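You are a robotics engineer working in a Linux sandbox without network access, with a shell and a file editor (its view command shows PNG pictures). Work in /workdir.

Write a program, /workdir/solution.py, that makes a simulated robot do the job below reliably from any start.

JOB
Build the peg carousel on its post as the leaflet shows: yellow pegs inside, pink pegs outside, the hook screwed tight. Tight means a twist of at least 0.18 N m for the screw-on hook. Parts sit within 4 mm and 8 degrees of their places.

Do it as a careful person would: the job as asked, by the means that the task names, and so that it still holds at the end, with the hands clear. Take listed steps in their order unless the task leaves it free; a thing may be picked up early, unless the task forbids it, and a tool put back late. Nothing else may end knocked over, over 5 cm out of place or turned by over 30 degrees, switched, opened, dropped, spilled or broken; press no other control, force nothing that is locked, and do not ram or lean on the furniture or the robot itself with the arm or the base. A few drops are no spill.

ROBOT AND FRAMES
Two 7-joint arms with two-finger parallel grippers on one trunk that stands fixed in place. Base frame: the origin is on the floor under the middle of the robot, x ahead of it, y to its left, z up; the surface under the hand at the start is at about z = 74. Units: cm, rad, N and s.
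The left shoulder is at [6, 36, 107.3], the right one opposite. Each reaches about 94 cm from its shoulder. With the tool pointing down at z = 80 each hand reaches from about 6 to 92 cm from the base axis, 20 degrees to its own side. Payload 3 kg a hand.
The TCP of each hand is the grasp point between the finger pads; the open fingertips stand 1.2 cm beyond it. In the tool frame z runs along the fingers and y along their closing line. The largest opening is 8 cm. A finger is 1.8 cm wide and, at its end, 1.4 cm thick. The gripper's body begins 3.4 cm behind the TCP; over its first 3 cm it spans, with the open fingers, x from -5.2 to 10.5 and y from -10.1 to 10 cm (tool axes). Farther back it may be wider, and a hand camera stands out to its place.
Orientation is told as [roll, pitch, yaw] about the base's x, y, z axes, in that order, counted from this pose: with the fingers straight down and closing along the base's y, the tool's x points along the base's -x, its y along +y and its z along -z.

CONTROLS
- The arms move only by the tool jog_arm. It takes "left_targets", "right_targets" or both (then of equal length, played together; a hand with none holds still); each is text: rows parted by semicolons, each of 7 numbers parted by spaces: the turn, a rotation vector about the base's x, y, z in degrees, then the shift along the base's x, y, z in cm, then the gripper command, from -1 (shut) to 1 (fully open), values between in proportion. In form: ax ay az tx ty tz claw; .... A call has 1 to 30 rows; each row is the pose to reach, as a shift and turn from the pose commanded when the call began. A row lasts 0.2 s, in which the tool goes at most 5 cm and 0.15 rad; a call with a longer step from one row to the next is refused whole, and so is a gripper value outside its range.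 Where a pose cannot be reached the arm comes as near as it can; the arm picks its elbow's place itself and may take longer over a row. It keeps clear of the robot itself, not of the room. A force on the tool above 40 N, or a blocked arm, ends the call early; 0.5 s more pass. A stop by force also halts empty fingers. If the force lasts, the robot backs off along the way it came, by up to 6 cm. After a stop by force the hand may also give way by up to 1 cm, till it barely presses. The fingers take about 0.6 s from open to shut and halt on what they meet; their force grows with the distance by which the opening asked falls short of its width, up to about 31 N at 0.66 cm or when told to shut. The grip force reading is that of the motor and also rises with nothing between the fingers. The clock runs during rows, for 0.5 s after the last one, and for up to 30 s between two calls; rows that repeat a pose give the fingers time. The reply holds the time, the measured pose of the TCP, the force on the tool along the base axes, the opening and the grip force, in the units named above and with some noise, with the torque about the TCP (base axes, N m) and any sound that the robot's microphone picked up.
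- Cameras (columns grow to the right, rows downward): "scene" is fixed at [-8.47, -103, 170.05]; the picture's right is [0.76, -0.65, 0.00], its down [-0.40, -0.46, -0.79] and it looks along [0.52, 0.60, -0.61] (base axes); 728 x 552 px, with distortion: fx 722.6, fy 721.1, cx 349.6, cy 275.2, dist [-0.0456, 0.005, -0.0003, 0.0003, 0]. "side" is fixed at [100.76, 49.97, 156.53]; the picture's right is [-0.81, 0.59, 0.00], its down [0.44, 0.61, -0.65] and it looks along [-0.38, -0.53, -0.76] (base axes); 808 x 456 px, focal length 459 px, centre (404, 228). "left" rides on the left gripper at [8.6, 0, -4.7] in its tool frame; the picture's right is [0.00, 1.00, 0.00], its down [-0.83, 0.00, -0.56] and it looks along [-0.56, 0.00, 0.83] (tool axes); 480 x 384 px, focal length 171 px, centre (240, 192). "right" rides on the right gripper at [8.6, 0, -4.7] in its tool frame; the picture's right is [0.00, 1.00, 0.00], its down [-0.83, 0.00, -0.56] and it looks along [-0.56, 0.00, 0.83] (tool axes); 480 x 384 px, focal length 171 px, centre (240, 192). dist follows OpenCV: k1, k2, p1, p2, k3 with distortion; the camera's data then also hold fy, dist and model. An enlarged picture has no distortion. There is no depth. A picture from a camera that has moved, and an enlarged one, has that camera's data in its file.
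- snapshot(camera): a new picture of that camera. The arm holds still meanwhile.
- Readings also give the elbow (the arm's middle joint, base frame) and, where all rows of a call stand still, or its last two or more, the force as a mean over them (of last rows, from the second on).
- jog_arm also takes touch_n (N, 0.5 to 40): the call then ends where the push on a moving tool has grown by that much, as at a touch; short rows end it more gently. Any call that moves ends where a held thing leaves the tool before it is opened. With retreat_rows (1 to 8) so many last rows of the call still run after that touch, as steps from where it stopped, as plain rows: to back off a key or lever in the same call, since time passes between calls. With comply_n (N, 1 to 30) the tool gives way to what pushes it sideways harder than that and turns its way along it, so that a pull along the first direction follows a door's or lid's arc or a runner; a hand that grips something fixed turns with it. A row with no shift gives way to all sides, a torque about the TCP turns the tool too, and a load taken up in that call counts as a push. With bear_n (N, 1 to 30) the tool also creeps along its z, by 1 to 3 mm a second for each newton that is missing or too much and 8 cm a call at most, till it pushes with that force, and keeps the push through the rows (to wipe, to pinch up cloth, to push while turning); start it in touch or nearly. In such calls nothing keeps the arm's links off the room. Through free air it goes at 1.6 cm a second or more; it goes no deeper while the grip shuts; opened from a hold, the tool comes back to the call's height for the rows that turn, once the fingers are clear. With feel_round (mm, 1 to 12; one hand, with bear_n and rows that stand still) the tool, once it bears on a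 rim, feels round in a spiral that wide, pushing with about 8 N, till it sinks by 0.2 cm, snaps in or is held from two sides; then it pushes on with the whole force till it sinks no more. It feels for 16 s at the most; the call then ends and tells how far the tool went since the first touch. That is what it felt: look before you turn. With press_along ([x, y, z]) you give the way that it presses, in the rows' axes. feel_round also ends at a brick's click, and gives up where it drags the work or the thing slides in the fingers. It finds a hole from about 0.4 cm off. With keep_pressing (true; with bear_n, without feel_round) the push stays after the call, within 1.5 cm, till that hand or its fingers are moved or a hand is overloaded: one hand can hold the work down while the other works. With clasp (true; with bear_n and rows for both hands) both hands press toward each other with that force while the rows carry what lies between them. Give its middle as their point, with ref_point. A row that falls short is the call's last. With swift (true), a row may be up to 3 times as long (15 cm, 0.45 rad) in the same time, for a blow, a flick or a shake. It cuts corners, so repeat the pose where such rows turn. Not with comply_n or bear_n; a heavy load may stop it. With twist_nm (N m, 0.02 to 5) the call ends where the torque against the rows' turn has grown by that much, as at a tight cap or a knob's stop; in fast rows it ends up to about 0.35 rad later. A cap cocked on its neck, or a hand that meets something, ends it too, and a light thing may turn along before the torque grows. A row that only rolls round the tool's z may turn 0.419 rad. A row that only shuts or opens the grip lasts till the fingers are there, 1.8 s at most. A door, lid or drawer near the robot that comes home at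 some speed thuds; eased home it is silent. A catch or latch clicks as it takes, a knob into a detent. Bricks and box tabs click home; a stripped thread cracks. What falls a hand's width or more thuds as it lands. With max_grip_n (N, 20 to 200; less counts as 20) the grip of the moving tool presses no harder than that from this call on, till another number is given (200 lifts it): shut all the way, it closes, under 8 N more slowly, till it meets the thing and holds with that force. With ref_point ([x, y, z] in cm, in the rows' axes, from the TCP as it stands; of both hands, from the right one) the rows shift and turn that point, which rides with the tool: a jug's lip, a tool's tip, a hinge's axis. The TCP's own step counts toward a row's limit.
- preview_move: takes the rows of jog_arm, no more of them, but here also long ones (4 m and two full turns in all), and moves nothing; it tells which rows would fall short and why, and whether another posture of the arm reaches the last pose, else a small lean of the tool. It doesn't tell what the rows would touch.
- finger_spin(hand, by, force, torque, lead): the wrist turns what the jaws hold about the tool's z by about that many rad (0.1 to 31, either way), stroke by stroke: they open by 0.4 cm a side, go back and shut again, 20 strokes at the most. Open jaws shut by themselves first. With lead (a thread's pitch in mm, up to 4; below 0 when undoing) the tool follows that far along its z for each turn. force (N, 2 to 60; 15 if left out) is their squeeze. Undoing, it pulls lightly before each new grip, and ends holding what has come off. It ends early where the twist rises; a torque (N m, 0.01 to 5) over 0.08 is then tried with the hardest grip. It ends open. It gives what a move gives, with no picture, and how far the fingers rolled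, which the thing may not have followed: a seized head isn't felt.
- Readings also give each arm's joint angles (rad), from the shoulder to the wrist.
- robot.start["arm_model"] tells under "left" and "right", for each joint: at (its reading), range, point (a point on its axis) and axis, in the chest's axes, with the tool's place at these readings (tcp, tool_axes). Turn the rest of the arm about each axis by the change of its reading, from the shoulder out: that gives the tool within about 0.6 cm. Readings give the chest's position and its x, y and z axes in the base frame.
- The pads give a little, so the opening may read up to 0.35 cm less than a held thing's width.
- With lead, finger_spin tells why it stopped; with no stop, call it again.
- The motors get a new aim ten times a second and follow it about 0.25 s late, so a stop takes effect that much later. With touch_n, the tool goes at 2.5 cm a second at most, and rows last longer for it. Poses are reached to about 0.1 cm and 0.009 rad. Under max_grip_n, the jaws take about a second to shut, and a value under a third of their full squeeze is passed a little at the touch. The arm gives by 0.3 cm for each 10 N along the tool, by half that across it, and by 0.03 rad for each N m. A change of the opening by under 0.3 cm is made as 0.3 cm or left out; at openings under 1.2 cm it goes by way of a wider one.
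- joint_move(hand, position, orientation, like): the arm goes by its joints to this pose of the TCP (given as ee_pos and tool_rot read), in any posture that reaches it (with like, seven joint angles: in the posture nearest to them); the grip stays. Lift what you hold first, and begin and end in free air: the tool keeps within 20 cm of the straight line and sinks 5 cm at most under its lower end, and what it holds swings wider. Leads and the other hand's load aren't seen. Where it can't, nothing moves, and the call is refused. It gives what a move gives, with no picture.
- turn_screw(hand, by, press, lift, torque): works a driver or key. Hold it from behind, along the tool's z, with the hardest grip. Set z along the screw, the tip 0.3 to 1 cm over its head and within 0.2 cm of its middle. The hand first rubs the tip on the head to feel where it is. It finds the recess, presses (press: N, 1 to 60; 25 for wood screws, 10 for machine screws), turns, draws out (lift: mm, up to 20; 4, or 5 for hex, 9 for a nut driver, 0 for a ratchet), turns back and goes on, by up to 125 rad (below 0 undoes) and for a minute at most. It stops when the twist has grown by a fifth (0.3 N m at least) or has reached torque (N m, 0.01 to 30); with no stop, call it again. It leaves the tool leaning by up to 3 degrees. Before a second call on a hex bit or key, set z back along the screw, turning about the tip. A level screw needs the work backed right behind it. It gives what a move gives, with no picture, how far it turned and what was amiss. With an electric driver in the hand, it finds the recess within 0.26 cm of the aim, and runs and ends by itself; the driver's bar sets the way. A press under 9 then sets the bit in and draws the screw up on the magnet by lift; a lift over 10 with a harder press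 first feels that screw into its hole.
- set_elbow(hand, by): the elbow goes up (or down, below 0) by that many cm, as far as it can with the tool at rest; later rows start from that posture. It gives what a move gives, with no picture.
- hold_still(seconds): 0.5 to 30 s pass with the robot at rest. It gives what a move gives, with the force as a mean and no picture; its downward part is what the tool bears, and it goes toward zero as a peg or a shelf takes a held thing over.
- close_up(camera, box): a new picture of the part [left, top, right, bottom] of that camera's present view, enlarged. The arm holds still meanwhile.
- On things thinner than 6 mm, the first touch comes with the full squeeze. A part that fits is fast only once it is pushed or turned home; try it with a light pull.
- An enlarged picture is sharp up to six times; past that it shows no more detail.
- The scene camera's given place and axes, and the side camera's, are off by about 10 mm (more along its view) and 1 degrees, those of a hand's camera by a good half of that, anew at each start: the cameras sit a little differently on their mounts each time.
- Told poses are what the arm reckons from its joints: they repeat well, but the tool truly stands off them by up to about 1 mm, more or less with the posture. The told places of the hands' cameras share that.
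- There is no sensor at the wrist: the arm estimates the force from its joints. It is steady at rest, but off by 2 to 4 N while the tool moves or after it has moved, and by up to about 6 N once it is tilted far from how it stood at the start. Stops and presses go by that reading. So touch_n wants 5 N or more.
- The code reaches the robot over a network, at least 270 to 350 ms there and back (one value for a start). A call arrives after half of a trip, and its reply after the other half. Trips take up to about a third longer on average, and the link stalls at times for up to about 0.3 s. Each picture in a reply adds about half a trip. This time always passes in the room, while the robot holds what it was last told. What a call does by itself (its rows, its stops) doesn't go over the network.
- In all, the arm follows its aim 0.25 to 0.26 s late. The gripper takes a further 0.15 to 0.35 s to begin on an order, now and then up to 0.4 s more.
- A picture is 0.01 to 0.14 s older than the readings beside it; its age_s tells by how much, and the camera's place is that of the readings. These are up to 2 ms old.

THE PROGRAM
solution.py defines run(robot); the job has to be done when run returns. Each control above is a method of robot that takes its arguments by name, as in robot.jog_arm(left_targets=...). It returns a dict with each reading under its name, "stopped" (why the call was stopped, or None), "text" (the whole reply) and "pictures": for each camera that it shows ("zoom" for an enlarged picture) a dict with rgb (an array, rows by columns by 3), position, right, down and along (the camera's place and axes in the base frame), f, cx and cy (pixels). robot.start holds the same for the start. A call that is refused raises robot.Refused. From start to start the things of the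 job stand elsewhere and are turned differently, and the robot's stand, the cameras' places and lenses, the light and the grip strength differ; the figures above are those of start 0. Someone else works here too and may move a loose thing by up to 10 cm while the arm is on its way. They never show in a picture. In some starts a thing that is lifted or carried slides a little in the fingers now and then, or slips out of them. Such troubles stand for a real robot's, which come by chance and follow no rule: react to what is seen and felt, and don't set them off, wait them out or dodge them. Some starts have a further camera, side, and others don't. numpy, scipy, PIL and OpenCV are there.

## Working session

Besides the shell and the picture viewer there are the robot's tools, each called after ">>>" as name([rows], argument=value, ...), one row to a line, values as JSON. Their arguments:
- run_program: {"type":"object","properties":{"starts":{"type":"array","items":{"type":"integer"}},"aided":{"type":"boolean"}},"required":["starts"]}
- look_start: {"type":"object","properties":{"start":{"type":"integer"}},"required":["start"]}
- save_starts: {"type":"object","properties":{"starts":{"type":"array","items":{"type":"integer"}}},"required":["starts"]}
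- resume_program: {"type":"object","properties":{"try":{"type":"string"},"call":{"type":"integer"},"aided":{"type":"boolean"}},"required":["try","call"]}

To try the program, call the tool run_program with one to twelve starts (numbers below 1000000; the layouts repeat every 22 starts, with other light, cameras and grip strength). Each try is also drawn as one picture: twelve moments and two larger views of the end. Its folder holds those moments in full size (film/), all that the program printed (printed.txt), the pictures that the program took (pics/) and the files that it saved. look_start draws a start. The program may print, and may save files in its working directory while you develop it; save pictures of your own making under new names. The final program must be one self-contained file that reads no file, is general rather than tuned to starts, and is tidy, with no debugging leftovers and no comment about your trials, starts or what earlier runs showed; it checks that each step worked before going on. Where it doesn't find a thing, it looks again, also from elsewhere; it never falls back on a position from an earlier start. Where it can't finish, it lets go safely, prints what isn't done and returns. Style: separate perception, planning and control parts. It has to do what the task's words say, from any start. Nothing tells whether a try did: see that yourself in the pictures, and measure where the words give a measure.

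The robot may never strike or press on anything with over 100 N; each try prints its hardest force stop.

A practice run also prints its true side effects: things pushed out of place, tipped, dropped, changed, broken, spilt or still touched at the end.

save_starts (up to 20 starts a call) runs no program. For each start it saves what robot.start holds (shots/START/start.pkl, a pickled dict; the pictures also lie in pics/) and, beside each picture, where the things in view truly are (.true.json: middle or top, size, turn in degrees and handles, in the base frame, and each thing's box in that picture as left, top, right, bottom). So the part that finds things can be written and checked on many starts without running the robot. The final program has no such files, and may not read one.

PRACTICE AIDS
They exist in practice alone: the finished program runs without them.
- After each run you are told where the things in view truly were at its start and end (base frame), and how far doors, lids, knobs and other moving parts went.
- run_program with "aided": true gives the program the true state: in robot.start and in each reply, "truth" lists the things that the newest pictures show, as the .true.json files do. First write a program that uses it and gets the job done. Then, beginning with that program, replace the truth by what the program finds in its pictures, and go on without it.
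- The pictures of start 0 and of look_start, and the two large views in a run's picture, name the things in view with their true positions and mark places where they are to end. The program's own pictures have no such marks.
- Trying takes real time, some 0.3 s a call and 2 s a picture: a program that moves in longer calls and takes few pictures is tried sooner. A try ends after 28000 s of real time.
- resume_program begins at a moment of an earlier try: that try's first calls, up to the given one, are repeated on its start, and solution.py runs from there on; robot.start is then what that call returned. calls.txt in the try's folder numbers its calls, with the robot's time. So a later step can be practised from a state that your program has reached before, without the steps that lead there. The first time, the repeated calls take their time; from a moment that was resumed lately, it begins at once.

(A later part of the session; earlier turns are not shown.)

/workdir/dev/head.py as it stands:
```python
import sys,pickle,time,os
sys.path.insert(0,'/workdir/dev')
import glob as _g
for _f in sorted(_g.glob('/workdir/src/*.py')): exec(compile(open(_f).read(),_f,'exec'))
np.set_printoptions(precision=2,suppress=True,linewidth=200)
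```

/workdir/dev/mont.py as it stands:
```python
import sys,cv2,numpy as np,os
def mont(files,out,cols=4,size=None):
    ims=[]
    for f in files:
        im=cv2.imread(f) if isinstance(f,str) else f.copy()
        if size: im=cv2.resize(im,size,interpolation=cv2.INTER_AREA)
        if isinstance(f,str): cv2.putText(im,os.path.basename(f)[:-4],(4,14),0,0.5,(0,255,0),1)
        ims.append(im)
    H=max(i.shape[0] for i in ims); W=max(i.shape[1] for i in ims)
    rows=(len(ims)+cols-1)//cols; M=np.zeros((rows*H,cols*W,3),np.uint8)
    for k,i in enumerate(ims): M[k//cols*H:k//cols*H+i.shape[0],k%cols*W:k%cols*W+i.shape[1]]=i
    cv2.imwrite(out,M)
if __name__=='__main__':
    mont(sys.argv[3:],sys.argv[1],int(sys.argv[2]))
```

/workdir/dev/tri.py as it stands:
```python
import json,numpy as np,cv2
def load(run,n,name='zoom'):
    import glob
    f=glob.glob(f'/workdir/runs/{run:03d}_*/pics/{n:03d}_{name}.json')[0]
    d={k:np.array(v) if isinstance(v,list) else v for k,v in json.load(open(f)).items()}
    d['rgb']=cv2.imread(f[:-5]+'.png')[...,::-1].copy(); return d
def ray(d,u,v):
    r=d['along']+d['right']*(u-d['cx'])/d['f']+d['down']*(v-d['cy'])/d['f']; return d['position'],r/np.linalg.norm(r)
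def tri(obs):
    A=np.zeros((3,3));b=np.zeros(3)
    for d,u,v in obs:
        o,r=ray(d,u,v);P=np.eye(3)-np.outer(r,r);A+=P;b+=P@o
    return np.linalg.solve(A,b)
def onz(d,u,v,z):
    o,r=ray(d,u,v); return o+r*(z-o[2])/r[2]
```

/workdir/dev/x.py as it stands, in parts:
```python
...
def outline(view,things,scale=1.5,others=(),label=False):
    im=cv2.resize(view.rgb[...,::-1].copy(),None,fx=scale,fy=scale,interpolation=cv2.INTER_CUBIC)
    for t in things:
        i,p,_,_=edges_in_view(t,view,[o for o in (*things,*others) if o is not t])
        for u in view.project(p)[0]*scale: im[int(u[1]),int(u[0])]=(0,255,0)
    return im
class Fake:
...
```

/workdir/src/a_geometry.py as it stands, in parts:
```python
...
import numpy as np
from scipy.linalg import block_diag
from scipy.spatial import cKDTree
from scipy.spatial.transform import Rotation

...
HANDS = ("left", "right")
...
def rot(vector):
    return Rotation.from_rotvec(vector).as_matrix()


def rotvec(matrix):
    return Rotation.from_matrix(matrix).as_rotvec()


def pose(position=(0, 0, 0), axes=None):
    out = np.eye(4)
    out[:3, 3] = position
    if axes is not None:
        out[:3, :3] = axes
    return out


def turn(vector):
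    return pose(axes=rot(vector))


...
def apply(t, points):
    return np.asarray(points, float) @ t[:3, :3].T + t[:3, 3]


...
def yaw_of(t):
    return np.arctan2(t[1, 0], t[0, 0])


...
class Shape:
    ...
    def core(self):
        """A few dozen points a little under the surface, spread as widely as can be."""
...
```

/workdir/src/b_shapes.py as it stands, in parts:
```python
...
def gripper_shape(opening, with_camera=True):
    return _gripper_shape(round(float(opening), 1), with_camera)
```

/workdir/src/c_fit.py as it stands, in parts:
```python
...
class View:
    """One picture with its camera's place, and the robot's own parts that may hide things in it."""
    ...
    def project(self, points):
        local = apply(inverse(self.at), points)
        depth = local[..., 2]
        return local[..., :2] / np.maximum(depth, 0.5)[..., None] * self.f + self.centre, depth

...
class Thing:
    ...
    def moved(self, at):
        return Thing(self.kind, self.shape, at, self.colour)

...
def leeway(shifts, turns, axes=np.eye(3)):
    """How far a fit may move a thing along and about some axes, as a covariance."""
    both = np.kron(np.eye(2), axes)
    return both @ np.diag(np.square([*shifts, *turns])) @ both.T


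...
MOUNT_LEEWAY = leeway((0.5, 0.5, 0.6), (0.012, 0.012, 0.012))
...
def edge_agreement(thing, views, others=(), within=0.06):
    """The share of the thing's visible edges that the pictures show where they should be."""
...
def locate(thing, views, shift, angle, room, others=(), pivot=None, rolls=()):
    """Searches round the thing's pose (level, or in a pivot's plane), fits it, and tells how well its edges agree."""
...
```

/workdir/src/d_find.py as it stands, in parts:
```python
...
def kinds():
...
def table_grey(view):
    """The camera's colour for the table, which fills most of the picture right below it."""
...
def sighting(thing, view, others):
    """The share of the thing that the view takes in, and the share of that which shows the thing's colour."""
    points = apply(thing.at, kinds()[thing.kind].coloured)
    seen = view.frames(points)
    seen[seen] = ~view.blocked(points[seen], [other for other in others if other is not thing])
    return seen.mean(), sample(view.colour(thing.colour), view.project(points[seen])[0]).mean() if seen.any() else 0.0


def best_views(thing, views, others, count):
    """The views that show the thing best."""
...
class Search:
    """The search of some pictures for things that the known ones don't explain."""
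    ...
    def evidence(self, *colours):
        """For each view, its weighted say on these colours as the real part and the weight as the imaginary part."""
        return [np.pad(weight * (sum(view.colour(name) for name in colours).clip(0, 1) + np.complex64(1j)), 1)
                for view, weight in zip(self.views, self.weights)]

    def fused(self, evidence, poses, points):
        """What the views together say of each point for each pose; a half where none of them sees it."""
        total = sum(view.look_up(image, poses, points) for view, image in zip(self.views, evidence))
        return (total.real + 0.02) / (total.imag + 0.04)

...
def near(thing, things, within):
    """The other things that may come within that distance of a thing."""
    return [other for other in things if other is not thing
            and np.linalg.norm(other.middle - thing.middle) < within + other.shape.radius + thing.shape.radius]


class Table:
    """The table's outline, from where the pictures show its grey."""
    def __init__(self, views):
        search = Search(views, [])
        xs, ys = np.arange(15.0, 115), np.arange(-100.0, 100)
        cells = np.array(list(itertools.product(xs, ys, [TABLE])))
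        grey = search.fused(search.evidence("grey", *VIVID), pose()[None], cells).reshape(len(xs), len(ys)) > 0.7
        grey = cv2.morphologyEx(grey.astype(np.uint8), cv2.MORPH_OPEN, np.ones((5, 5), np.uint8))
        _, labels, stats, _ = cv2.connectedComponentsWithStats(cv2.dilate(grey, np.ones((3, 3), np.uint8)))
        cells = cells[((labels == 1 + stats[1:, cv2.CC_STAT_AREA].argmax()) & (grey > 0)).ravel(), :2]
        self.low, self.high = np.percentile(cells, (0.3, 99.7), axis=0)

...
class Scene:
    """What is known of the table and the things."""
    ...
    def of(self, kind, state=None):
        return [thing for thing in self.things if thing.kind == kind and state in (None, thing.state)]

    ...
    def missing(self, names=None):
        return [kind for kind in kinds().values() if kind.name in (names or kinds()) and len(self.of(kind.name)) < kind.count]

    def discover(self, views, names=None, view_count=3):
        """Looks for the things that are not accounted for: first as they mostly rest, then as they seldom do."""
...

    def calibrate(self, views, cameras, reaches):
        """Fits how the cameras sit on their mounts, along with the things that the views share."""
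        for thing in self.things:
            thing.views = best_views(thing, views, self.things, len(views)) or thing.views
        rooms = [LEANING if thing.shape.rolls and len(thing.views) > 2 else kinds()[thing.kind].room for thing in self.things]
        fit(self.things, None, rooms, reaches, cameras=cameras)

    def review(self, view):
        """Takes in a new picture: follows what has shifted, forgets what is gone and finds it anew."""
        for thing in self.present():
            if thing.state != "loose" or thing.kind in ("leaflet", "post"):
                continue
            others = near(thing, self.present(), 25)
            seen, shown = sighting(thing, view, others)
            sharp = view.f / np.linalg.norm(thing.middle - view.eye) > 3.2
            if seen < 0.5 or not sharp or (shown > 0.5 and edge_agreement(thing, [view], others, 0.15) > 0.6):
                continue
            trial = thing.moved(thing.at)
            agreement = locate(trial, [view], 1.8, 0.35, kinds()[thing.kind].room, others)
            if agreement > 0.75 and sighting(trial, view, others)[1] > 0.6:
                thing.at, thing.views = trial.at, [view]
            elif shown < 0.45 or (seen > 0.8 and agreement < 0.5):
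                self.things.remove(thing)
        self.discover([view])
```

```bash
cd /workdir; cat >> dev/x.py <<'EOF'
def survey_views(n):
    rig=Rig(Fake(n)); out=[]
    for a,h,p,b in pickle.load(open('/workdir/data/survey_%d.pkl'%n,'rb')):
        v=View(p,rig.cameras[h],[Thing('gripper',gripper_shape(8,False),b[0]),Thing('gripper',gripper_shape(8),b[1])]); v.tag=a; v.hand=h; out.append(v)
        if a=='station': rig.cameras[h].grey=table_grey(v)
    return rig,out
def truth(n):
    import json,glob
    th={}
    for f in glob.glob(f'/workdir/shots/{n}/pics/*.true.json'):
        for t in json.load(open(f))['things']: th[(t['name'],*t['centre'])]=t
    return list(th.values())
EOF
cat > dev/t.py <<'EOF'
exec(open('/workdir/dev/x.py').read())
ims=[]
for n in (0,10):
    rig,vs=survey_views(n); wide=vs[:4]
    search = Search(wide, [])
    xs, ys = np.arange(15.0, 125), np.arange(-100.0, 100)
    cells = np.array(list(itertools.product(xs, ys, [TABLE])))
    g = search.fused(search.evidence("grey", *VIVID), pose()[None], cells).reshape(len(xs), len(ys))
    ims.append(cv2.cvtColor(cv2.resize((g*255).astype(np.uint8),(480,264)),cv2.COLOR_GRAY2BGR))
    print(rig.cameras['left'].grey,rig.cameras['right'].grey)
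ims.append(vs[2].rgb[...,::-1].copy())
rig,vs=survey_views(0)
ims+=[v.rgb[...,::-1].copy() for v in vs[4:]]
mont(ims,'/tmp/m.png',4,(360,288))
EOF
python3 dev/t.py
```

```text
[56.83 55.85 51.95] [51.61 50.04 46.42]
[56.48 51.63 45.14] [43.94 41.79 36.32]
```

View /tmp/m.png

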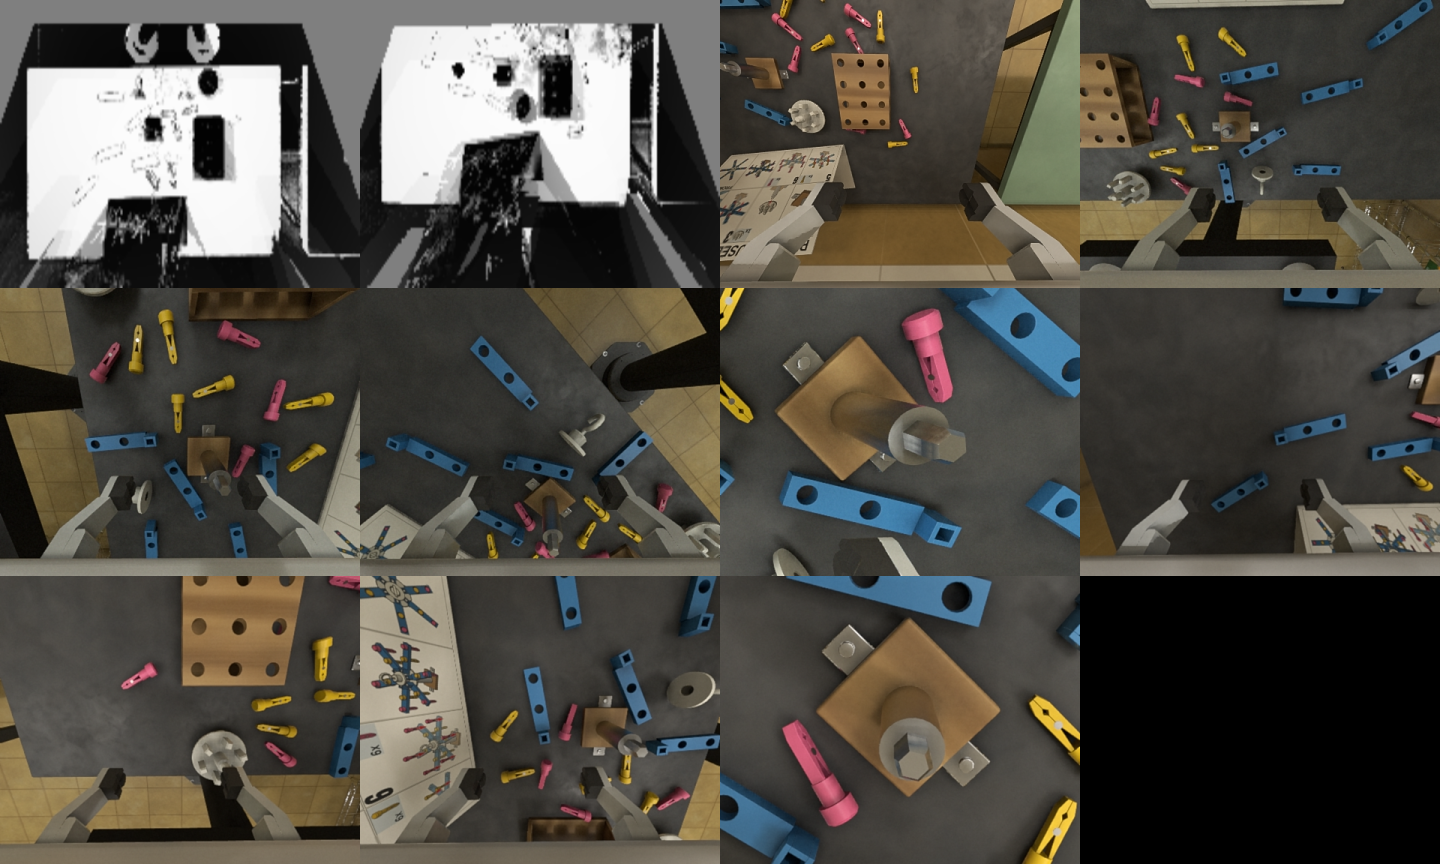

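```bash
cd /workdir; python3 - <<'EOF'
p='/workdir/src/d_find.py'; s=open(p).read()
s=s.replace('''        _, labels, stats, _ = cv2.connectedComponentsWithStats(cv2.dilate(grey, np.ones((3, 3), np.uint8)))
        cells = cells[((labels == 1 + stats[1:, cv2.CC_STAT_AREA].argmax()) & (grey > 0)).ravel(), :2]
''','''        _, labels, stats, _ = cv2.connectedComponentsWithStats(grey)
        cells = cells[((stats[labels, cv2.CC_STAT_AREA] > 400) & (grey > 0)).ravel(), :2]
''').replace("xs, ys = np.arange(15.0, 115), np.arange(-100.0, 100)","xs, ys = np.arange(15.0, 125), np.arange(-100.0, 100)")
a=s.index('    def calibrate('); b=s.index('    def review(')
s=s[:a]+'''    def adjust(self, views, cameras, reaches):
        """Fits how the cameras sit on their mounts, along with the things that the views share."""
        things = [thing for thing in self.things if thing.kind != "leaflet"]
        for thing in things:
            thing.views = best_views(thing, views, self.things, len(views)) or thing.views
        rooms = [LEANING if thing.shape.rolls and len(thing.views) > 2 else kinds()[thing.kind].room for thing in things]
        fit(things, None, rooms, reaches, self.of("leaflet"), cameras)

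    def calibrate(self, views, cameras):
        """Learns the cameras' true places from the fixtures and the arms, and then from all that is found with them."""
        self.adjust(views, cameras, (1.5, 1.0, 0.6))
        self.discover(views, ["arm"], 1)
        self.adjust(views, cameras, (0.8, 0.5, 0.3, 0.2))
        self.things = [thing for thing in self.things if thing.kind in self.FIXTURES and thing.kind != "leaflet"]
        self.discover(views)
        self.adjust(views, cameras, (0.25, 0.15, 0.12))

'''+s[b:]
open(p,'w').write(s)
EOF
cat >> dev/x.py <<'EOF'
def perceive(n,verbose=True):
    rig,vs=survey_views(n); wide=vs[:4]; t0=time.time()
    S=Scene(); S.table=Table(wide); S.discover(wide,S.FIXTURES,1)
    S.calibrate(vs,list(rig.cameras.values())); S.discover(vs)
    if verbose: report(n,rig,S,time.time()-t0)
    return rig,vs,S
def report(n,rig,S,dt=0):
    errs=[]
    for t in truth(n):
        c=[x for x in S.things if x.kind.split()[-1]==t['name'].split()[-1]]
        errs.append(min([np.linalg.norm(x.middle-t['centre']) for x in c],default=99))
    ag=[(edge_agreement(t,t.views,near(t,S.things,12)),t.kind) for t in S.things if t.kind!='leaflet']
    print(n,'miss',[(k.name,k.count-len(S.of(k.name))) for k in S.missing()],'err med %.2f max %.2f'%(np.median(errs),max(errs)),'worst agree %.2f %s'%min(ag),'post',*[(t.at[:2,3].round(1).tolist(),round(np.degrees(yaw_of(t.at)),1)) for t in S.of('post')],'%.0fs'%dt)
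EOF
cat > dev/t.py <<'EOF'
exec(open('/workdir/dev/x.py').read())
rig,vs,S=perceive(0)
for h in HANDS: c=rig.cameras[h].correction; print(h,c[:3,3],np.degrees(rotvec(c[:3,:3])))
for t in S.things: print(t.kind,t.middle,'%.2f'%edge_agreement(t,t.views,near(t,S.things,12)),len(t.views),end=' | ')
mont([outline(vs[i],S.things) for i in (4,7,9,11)],'/tmp/m.png',2)
EOF
python3 dev/t.py
```

```text
0 miss [('yellow peg', 3)] err med 0.75 max 12.47 worst agree 0.44 arm post ([63.6, -15.5], np.float64(180.0)) 43s
left [ 0.3   0.07 -0.44] [ 0.07 -0.37  0.49]
right [-0.23 -0.29 -0.95] [0.36 0.35 0.36]
rack [68.77 15.52 77.01] 0.74 6 | post [ 63.57 -15.48  79.35] 0.63 11 | leaflet [ 96.32 -19.51  87.19] 0.76 3 | hub [45.76 15.66 77.71] 0.66 6 | arm [ 85.83 -53.48  75.27] 0.87 6 | arm [ 71.79 -39.58  75.24] 0.72 10 | arm [ 76.18 -19.1   75.22] 0.47 11 | arm [ 50.53 -38.66  75.35] 0.67 8 | arm [ 47.14 -11.63  75.43] 0.47 9 | arm [ 59.28 -22.64  75.42] 0.44 11 | hook [103.95   0.95  75.58] 0.57 2 | yellow peg [ 82.72 -15.47  74.91] 0.71 7 | yellow peg [55.84  5.79 74.84] 0.78 6 | yellow peg [80.69 -4.68 74.82] 0.55 6 | pink peg [60.33 30.45 74.7 ] 0.90 3 | pink peg [ 70.34 -16.7   74.84] 0.49 10 | pink peg [80.16 27.29 74.84] 0.75 2 | pink peg [75.09 -4.2  74.8 ] 0.46 7 | pink peg [67.61  5.77 74.72] 0.58 7 | pink peg [46.16  2.19 74.85] 0.48 8 | 
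```

View /tmp/m.png

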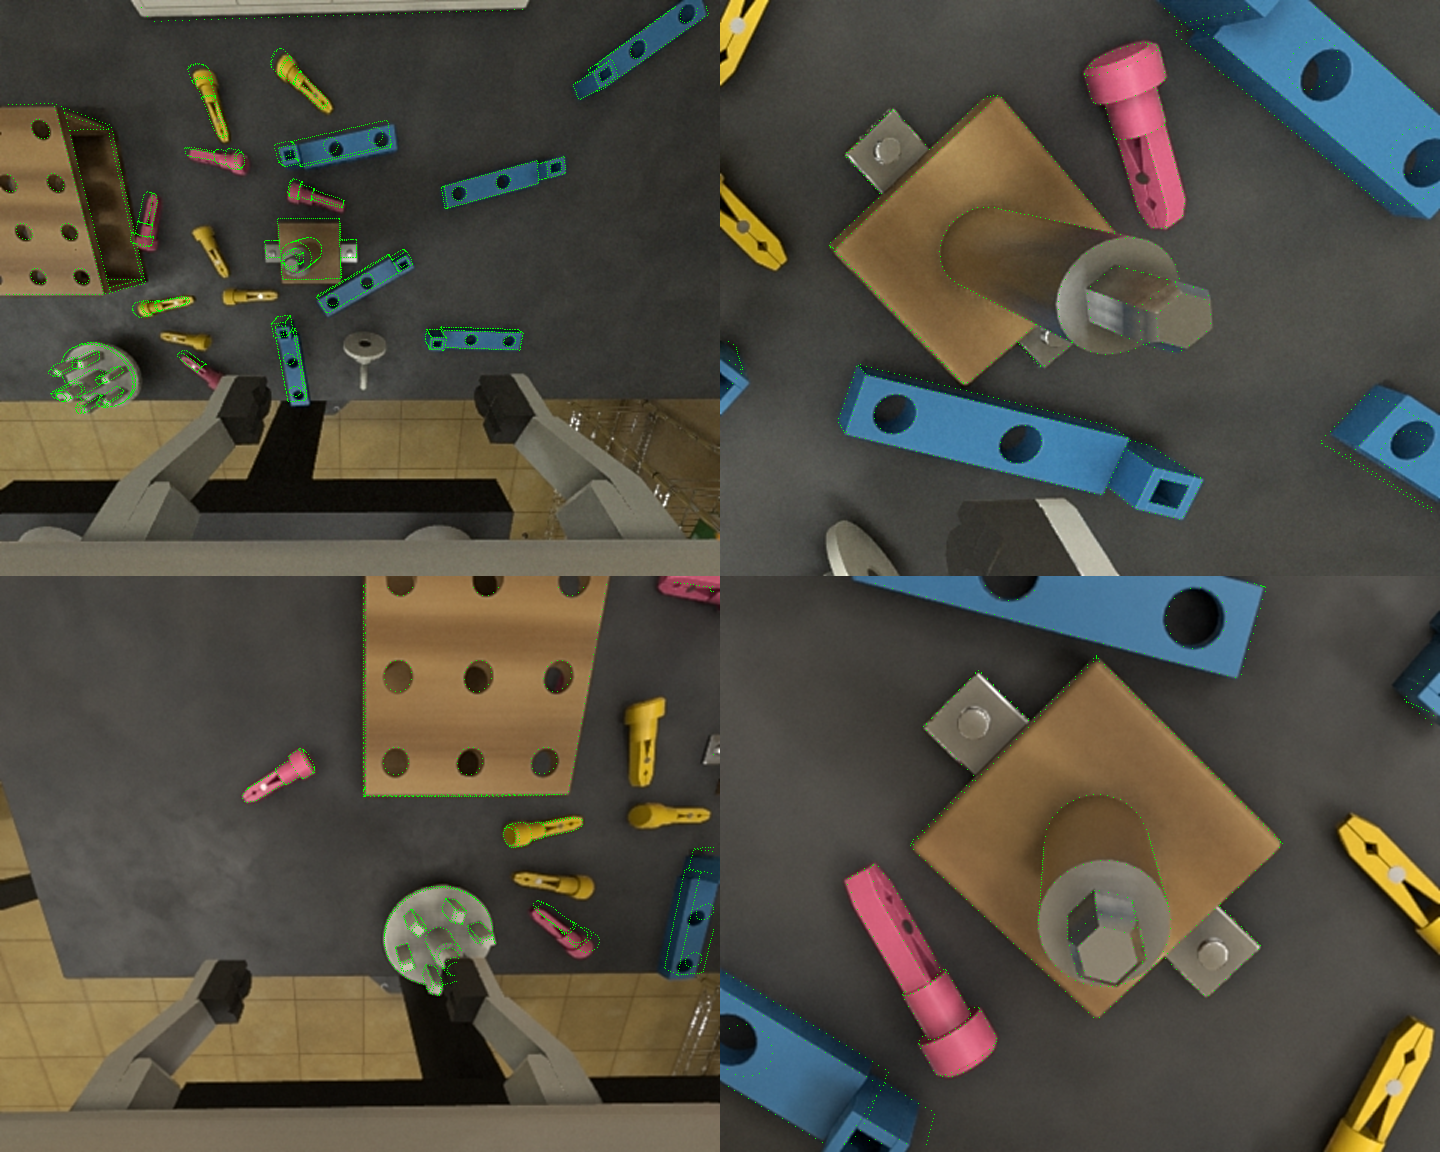

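```bash
cd /workdir; python3 - <<'EOF'
p='/workdir/src/a_geometry.py'; s=open(p).read()
s=s.replace("from scipy.linalg import block_diag\n","from scipy.linalg import block_diag\nfrom scipy.optimize import least_squares\n")
open(p,'w').write(s)
p='/workdir/src/c_fit.py'; s=open(p).read()
s+='''

def reconcile(sightings, cameras):
    """Moves standing things and the cameras on their mounts till they agree with (thing, view, pose seen there)."""
    things = list(dict.fromkeys(thing for thing, _, _ in sightings))
    first = [thing.at for thing in things]
    pixels = [view.project(apply(at, thing.shape.core[:6]))[0] for thing, view, at in sightings]

    def misses(values):
        mounts, moves = values[:6 * len(cameras)].reshape(-1, 6), values[6 * len(cameras):].reshape(-1, 3)
        for camera, mount in zip(cameras, mounts * np.sqrt(MOUNT_LEEWAY.diagonal())):
            camera.correction = pose(mount[:3], rot(mount[3:]))
        for thing, at, (x, y, angle) in zip(things, first, moves):
            thing.at = pose((x, y, 0)) @ at @ turn(0.1 * angle * at[2, :3])
        seen = [view.project(apply(thing.at, thing.shape.core[:6]))[0] for thing, view, _ in sightings]
        return np.r_[np.ravel(np.subtract(seen, pixels)) * np.repeat([170 / view.f for _, view, _ in sightings], 12), mounts.ravel() / 2]

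    misses(least_squares(misses, np.zeros(6 * len(cameras) + 3 * len(things)), loss="soft_l1", max_nfev=15).x)
'''
open(p,'w').write(s)
p='/workdir/src/d_find.py'; s=open(p).read()
a=s.index('    def calibrate('); b=s.index('    def review(')
s=s[:a]+'''    def sightings(self, views, shift):
        """Where each view by itself shows the rack, the post and the arms."""
        found = []
        for view, thing in itertools.product(views, self.of("rack") + self.of("post") + self.of("arm")):
            others = near(thing, self.things, 10)
            if sighting(thing, view, others)[0] > 0.7 and view.f / np.linalg.norm(thing.middle - view.eye) > 3:
                trial = thing.moved(thing.at)
                if locate(trial, [view], shift, 0.03, leeway((1, 1, 0.6), (0.01, 0.01, 0.1)), others) > 0.7:
                    found.append((thing, view, trial.at))
        return found

    def calibrate(self, views, cameras):
        """Learns the cameras' true places from the fixtures and the arms, and then from all that is found with them."""
        reconcile(self.sightings(views, 2.4), cameras)
        self.discover(views, ["arm"], 1)
        reconcile(self.sightings(views, 1.2), cameras)
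        self.adjust(views, cameras, (0.25, 0.15))
        self.things = self.of("rack") + self.of("post")
        self.discover(views)
        self.adjust(views, cameras, (0.15, 0.12))

'''+s[b:]
open(p,'w').write(s)
EOF
cat > dev/t.py <<'EOF'
exec(open('/workdir/dev/x.py').read())
import cProfile,pstats
orc=reconcile
def reconcile(sg,cams):
    orc(sg,cams); print(len(sg),*[np.r_[c.correction[:3,3],np.degrees(rotvec(c.correction[:3,:3]))] for c in cams])
pr=cProfile.Profile(); pr.enable()
rig,vs,S=perceive(0)
pr.disable()
for h in HANDS: c=rig.cameras[h].correction; print(h,c[:3,3],np.degrees(rotvec(c[:3,:3])))
for t in S.things: print(t.kind,t.middle,'%.2f'%edge_agreement(t,t.views,near(t,S.things,12)),len(t.views),end=' | ')
import io; o=io.StringIO(); pstats.Stats(pr,stream=o).sort_stats('cumtime').print_stats(22); print('\n'.join(l[:130] for l in o.getvalue().split('\n')[6:]))
EOF
python3 dev/t.py
```

```text
13 [-0.58 -0.02 -0.23 -0.03  0.16  0.45] [ 0.37 -0.16 -0.84  0.51  0.65 -0.01]
50 [-0.56  0.06 -0.25  0.06  0.    0.41] [ 0.38 -0.27 -0.86  0.46  0.64  0.24]
0 miss [] err med 0.15 max 0.21 worst agree 0.72 rack post ([63.0, -14.9], np.float64(-179.9)) 54s
left [-0.5   0.14 -0.2 ] [ 0.15 -0.11  0.34]
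right [ 0.47 -0.27 -0.87] [0.43 0.53 0.21]
rack [68.84 15.01 76.99] 0.72 6 | post [ 62.98 -14.94  79.39] 0.93 11 | leaflet [ 96.3  -18.43  87.19] 0.90 3 | hub [45.87 14.95 77.77] 0.87 5 | arm [ 50.56 -37.87  75.41] 0.96 8 | arm [ 85.78 -52.65  75.24] 0.89 6 | arm [ 75.58 -19.11  75.35] 0.93 11 | arm [ 58.75 -22.11  75.37] 0.93 11 | arm [ 71.74 -38.78  75.32] 0.91 10 | arm [ 46.5  -11.69  75.43] 0.94 9 | hook [ 47.29 -22.05  76.42] 0.92 7 | yellow peg [ 81.96 -15.44  74.84] 0.90 8 | yellow peg [63.11 -2.22 74.91] 0.87 9 | yellow peg [57.15 -6.57 74.9 ] 0.90 11 | yellow peg [55.96  5.16 74.93] 0.91 7 | yellow peg [79.81 -4.68 74.94] 0.85 7 | yellow peg [50.69  3.78 74.91] 0.87 8 | pink peg [ 69.74 -16.12  74.86] 0.88 11 | pink peg [60.29 29.61 75.  ] 0.85 4 | pink peg [74.38 -4.26 74.92] 0.87 8 | pink peg [45.57  1.98 74.9 ] 0.86 9 | pink peg [79.66 26.05 74.84] 0.92 2 | pink peg [67.    5.49 74.86] 0.79 7 |         1    0.000    0.000   54.668   54.668 <string>:57(perceive)
        1    0.000    0.000   51.955   51.955 /workdir/src/d_find.py:270(calibrate)
      185    0.023    0.000   42.143    0.228 /workdir/src/c_fit.py:328(locate)
    13686    4.234    0.000   41.781    0.003 /workdir/src/c_fit.py:186(measure_edges)
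        4    0.000    0.000   40.035   10.009 /workdir/src/d_find.py:222(discover)
      883    0.669    0.001   39.198    0.044 /workdir/src/c_fit.py:251(fit)
       10    0.009    0.001   39.125    3.913 /workdir/src/d_find.py:134(find)
      126    0.004    0.000   35.562    0.282 /workdir/src/d_find.py:152(judged)
    14032    0.383    0.000   20.783    0.001 /workdir/src/c_fit.py:177(edges_in_view)
   157561    4.398    0.000   16.829    0.000 /workdir/src/a_geometry.py:249(hides)
    28812    0.380    0.000   13.492    0.000 {built-in method builtins.sum}
    15928    0.327    0.000   13.386    0.001 /workdir/src/c_fit.py:59(blocked)
        2    0.002    0.001    8.245    4.122 /workdir/src/d_find.py:259(sightings)
    14032    0.626    0.000    8.103    0.001 /workdir/src/a_geometry.py:265(visible_edges)
      903    0.032    0.000    5.851    0.006 /workdir/src/c_fit.py:282(edge_agreement)
   105940    0.746    0.000    5.540    0.000 /workdir/src/c_fit.py:14(sample)
   754625    5.350    0.000    5.350    0.000 {method 'reduce' of 'numpy.ufunc' objects}
    54744    2.756    0.000    5.280    0.000 /workdir/src/c_fit.py:207(<genexpr>)
        2    0.000    0.000    5.152    2.576 /workdir/src/d_find.py:251(adjust)
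    54744    2.729    0.000    4.793    0.000 /workdir/src/c_fit.py:208(<genexpr>)
```

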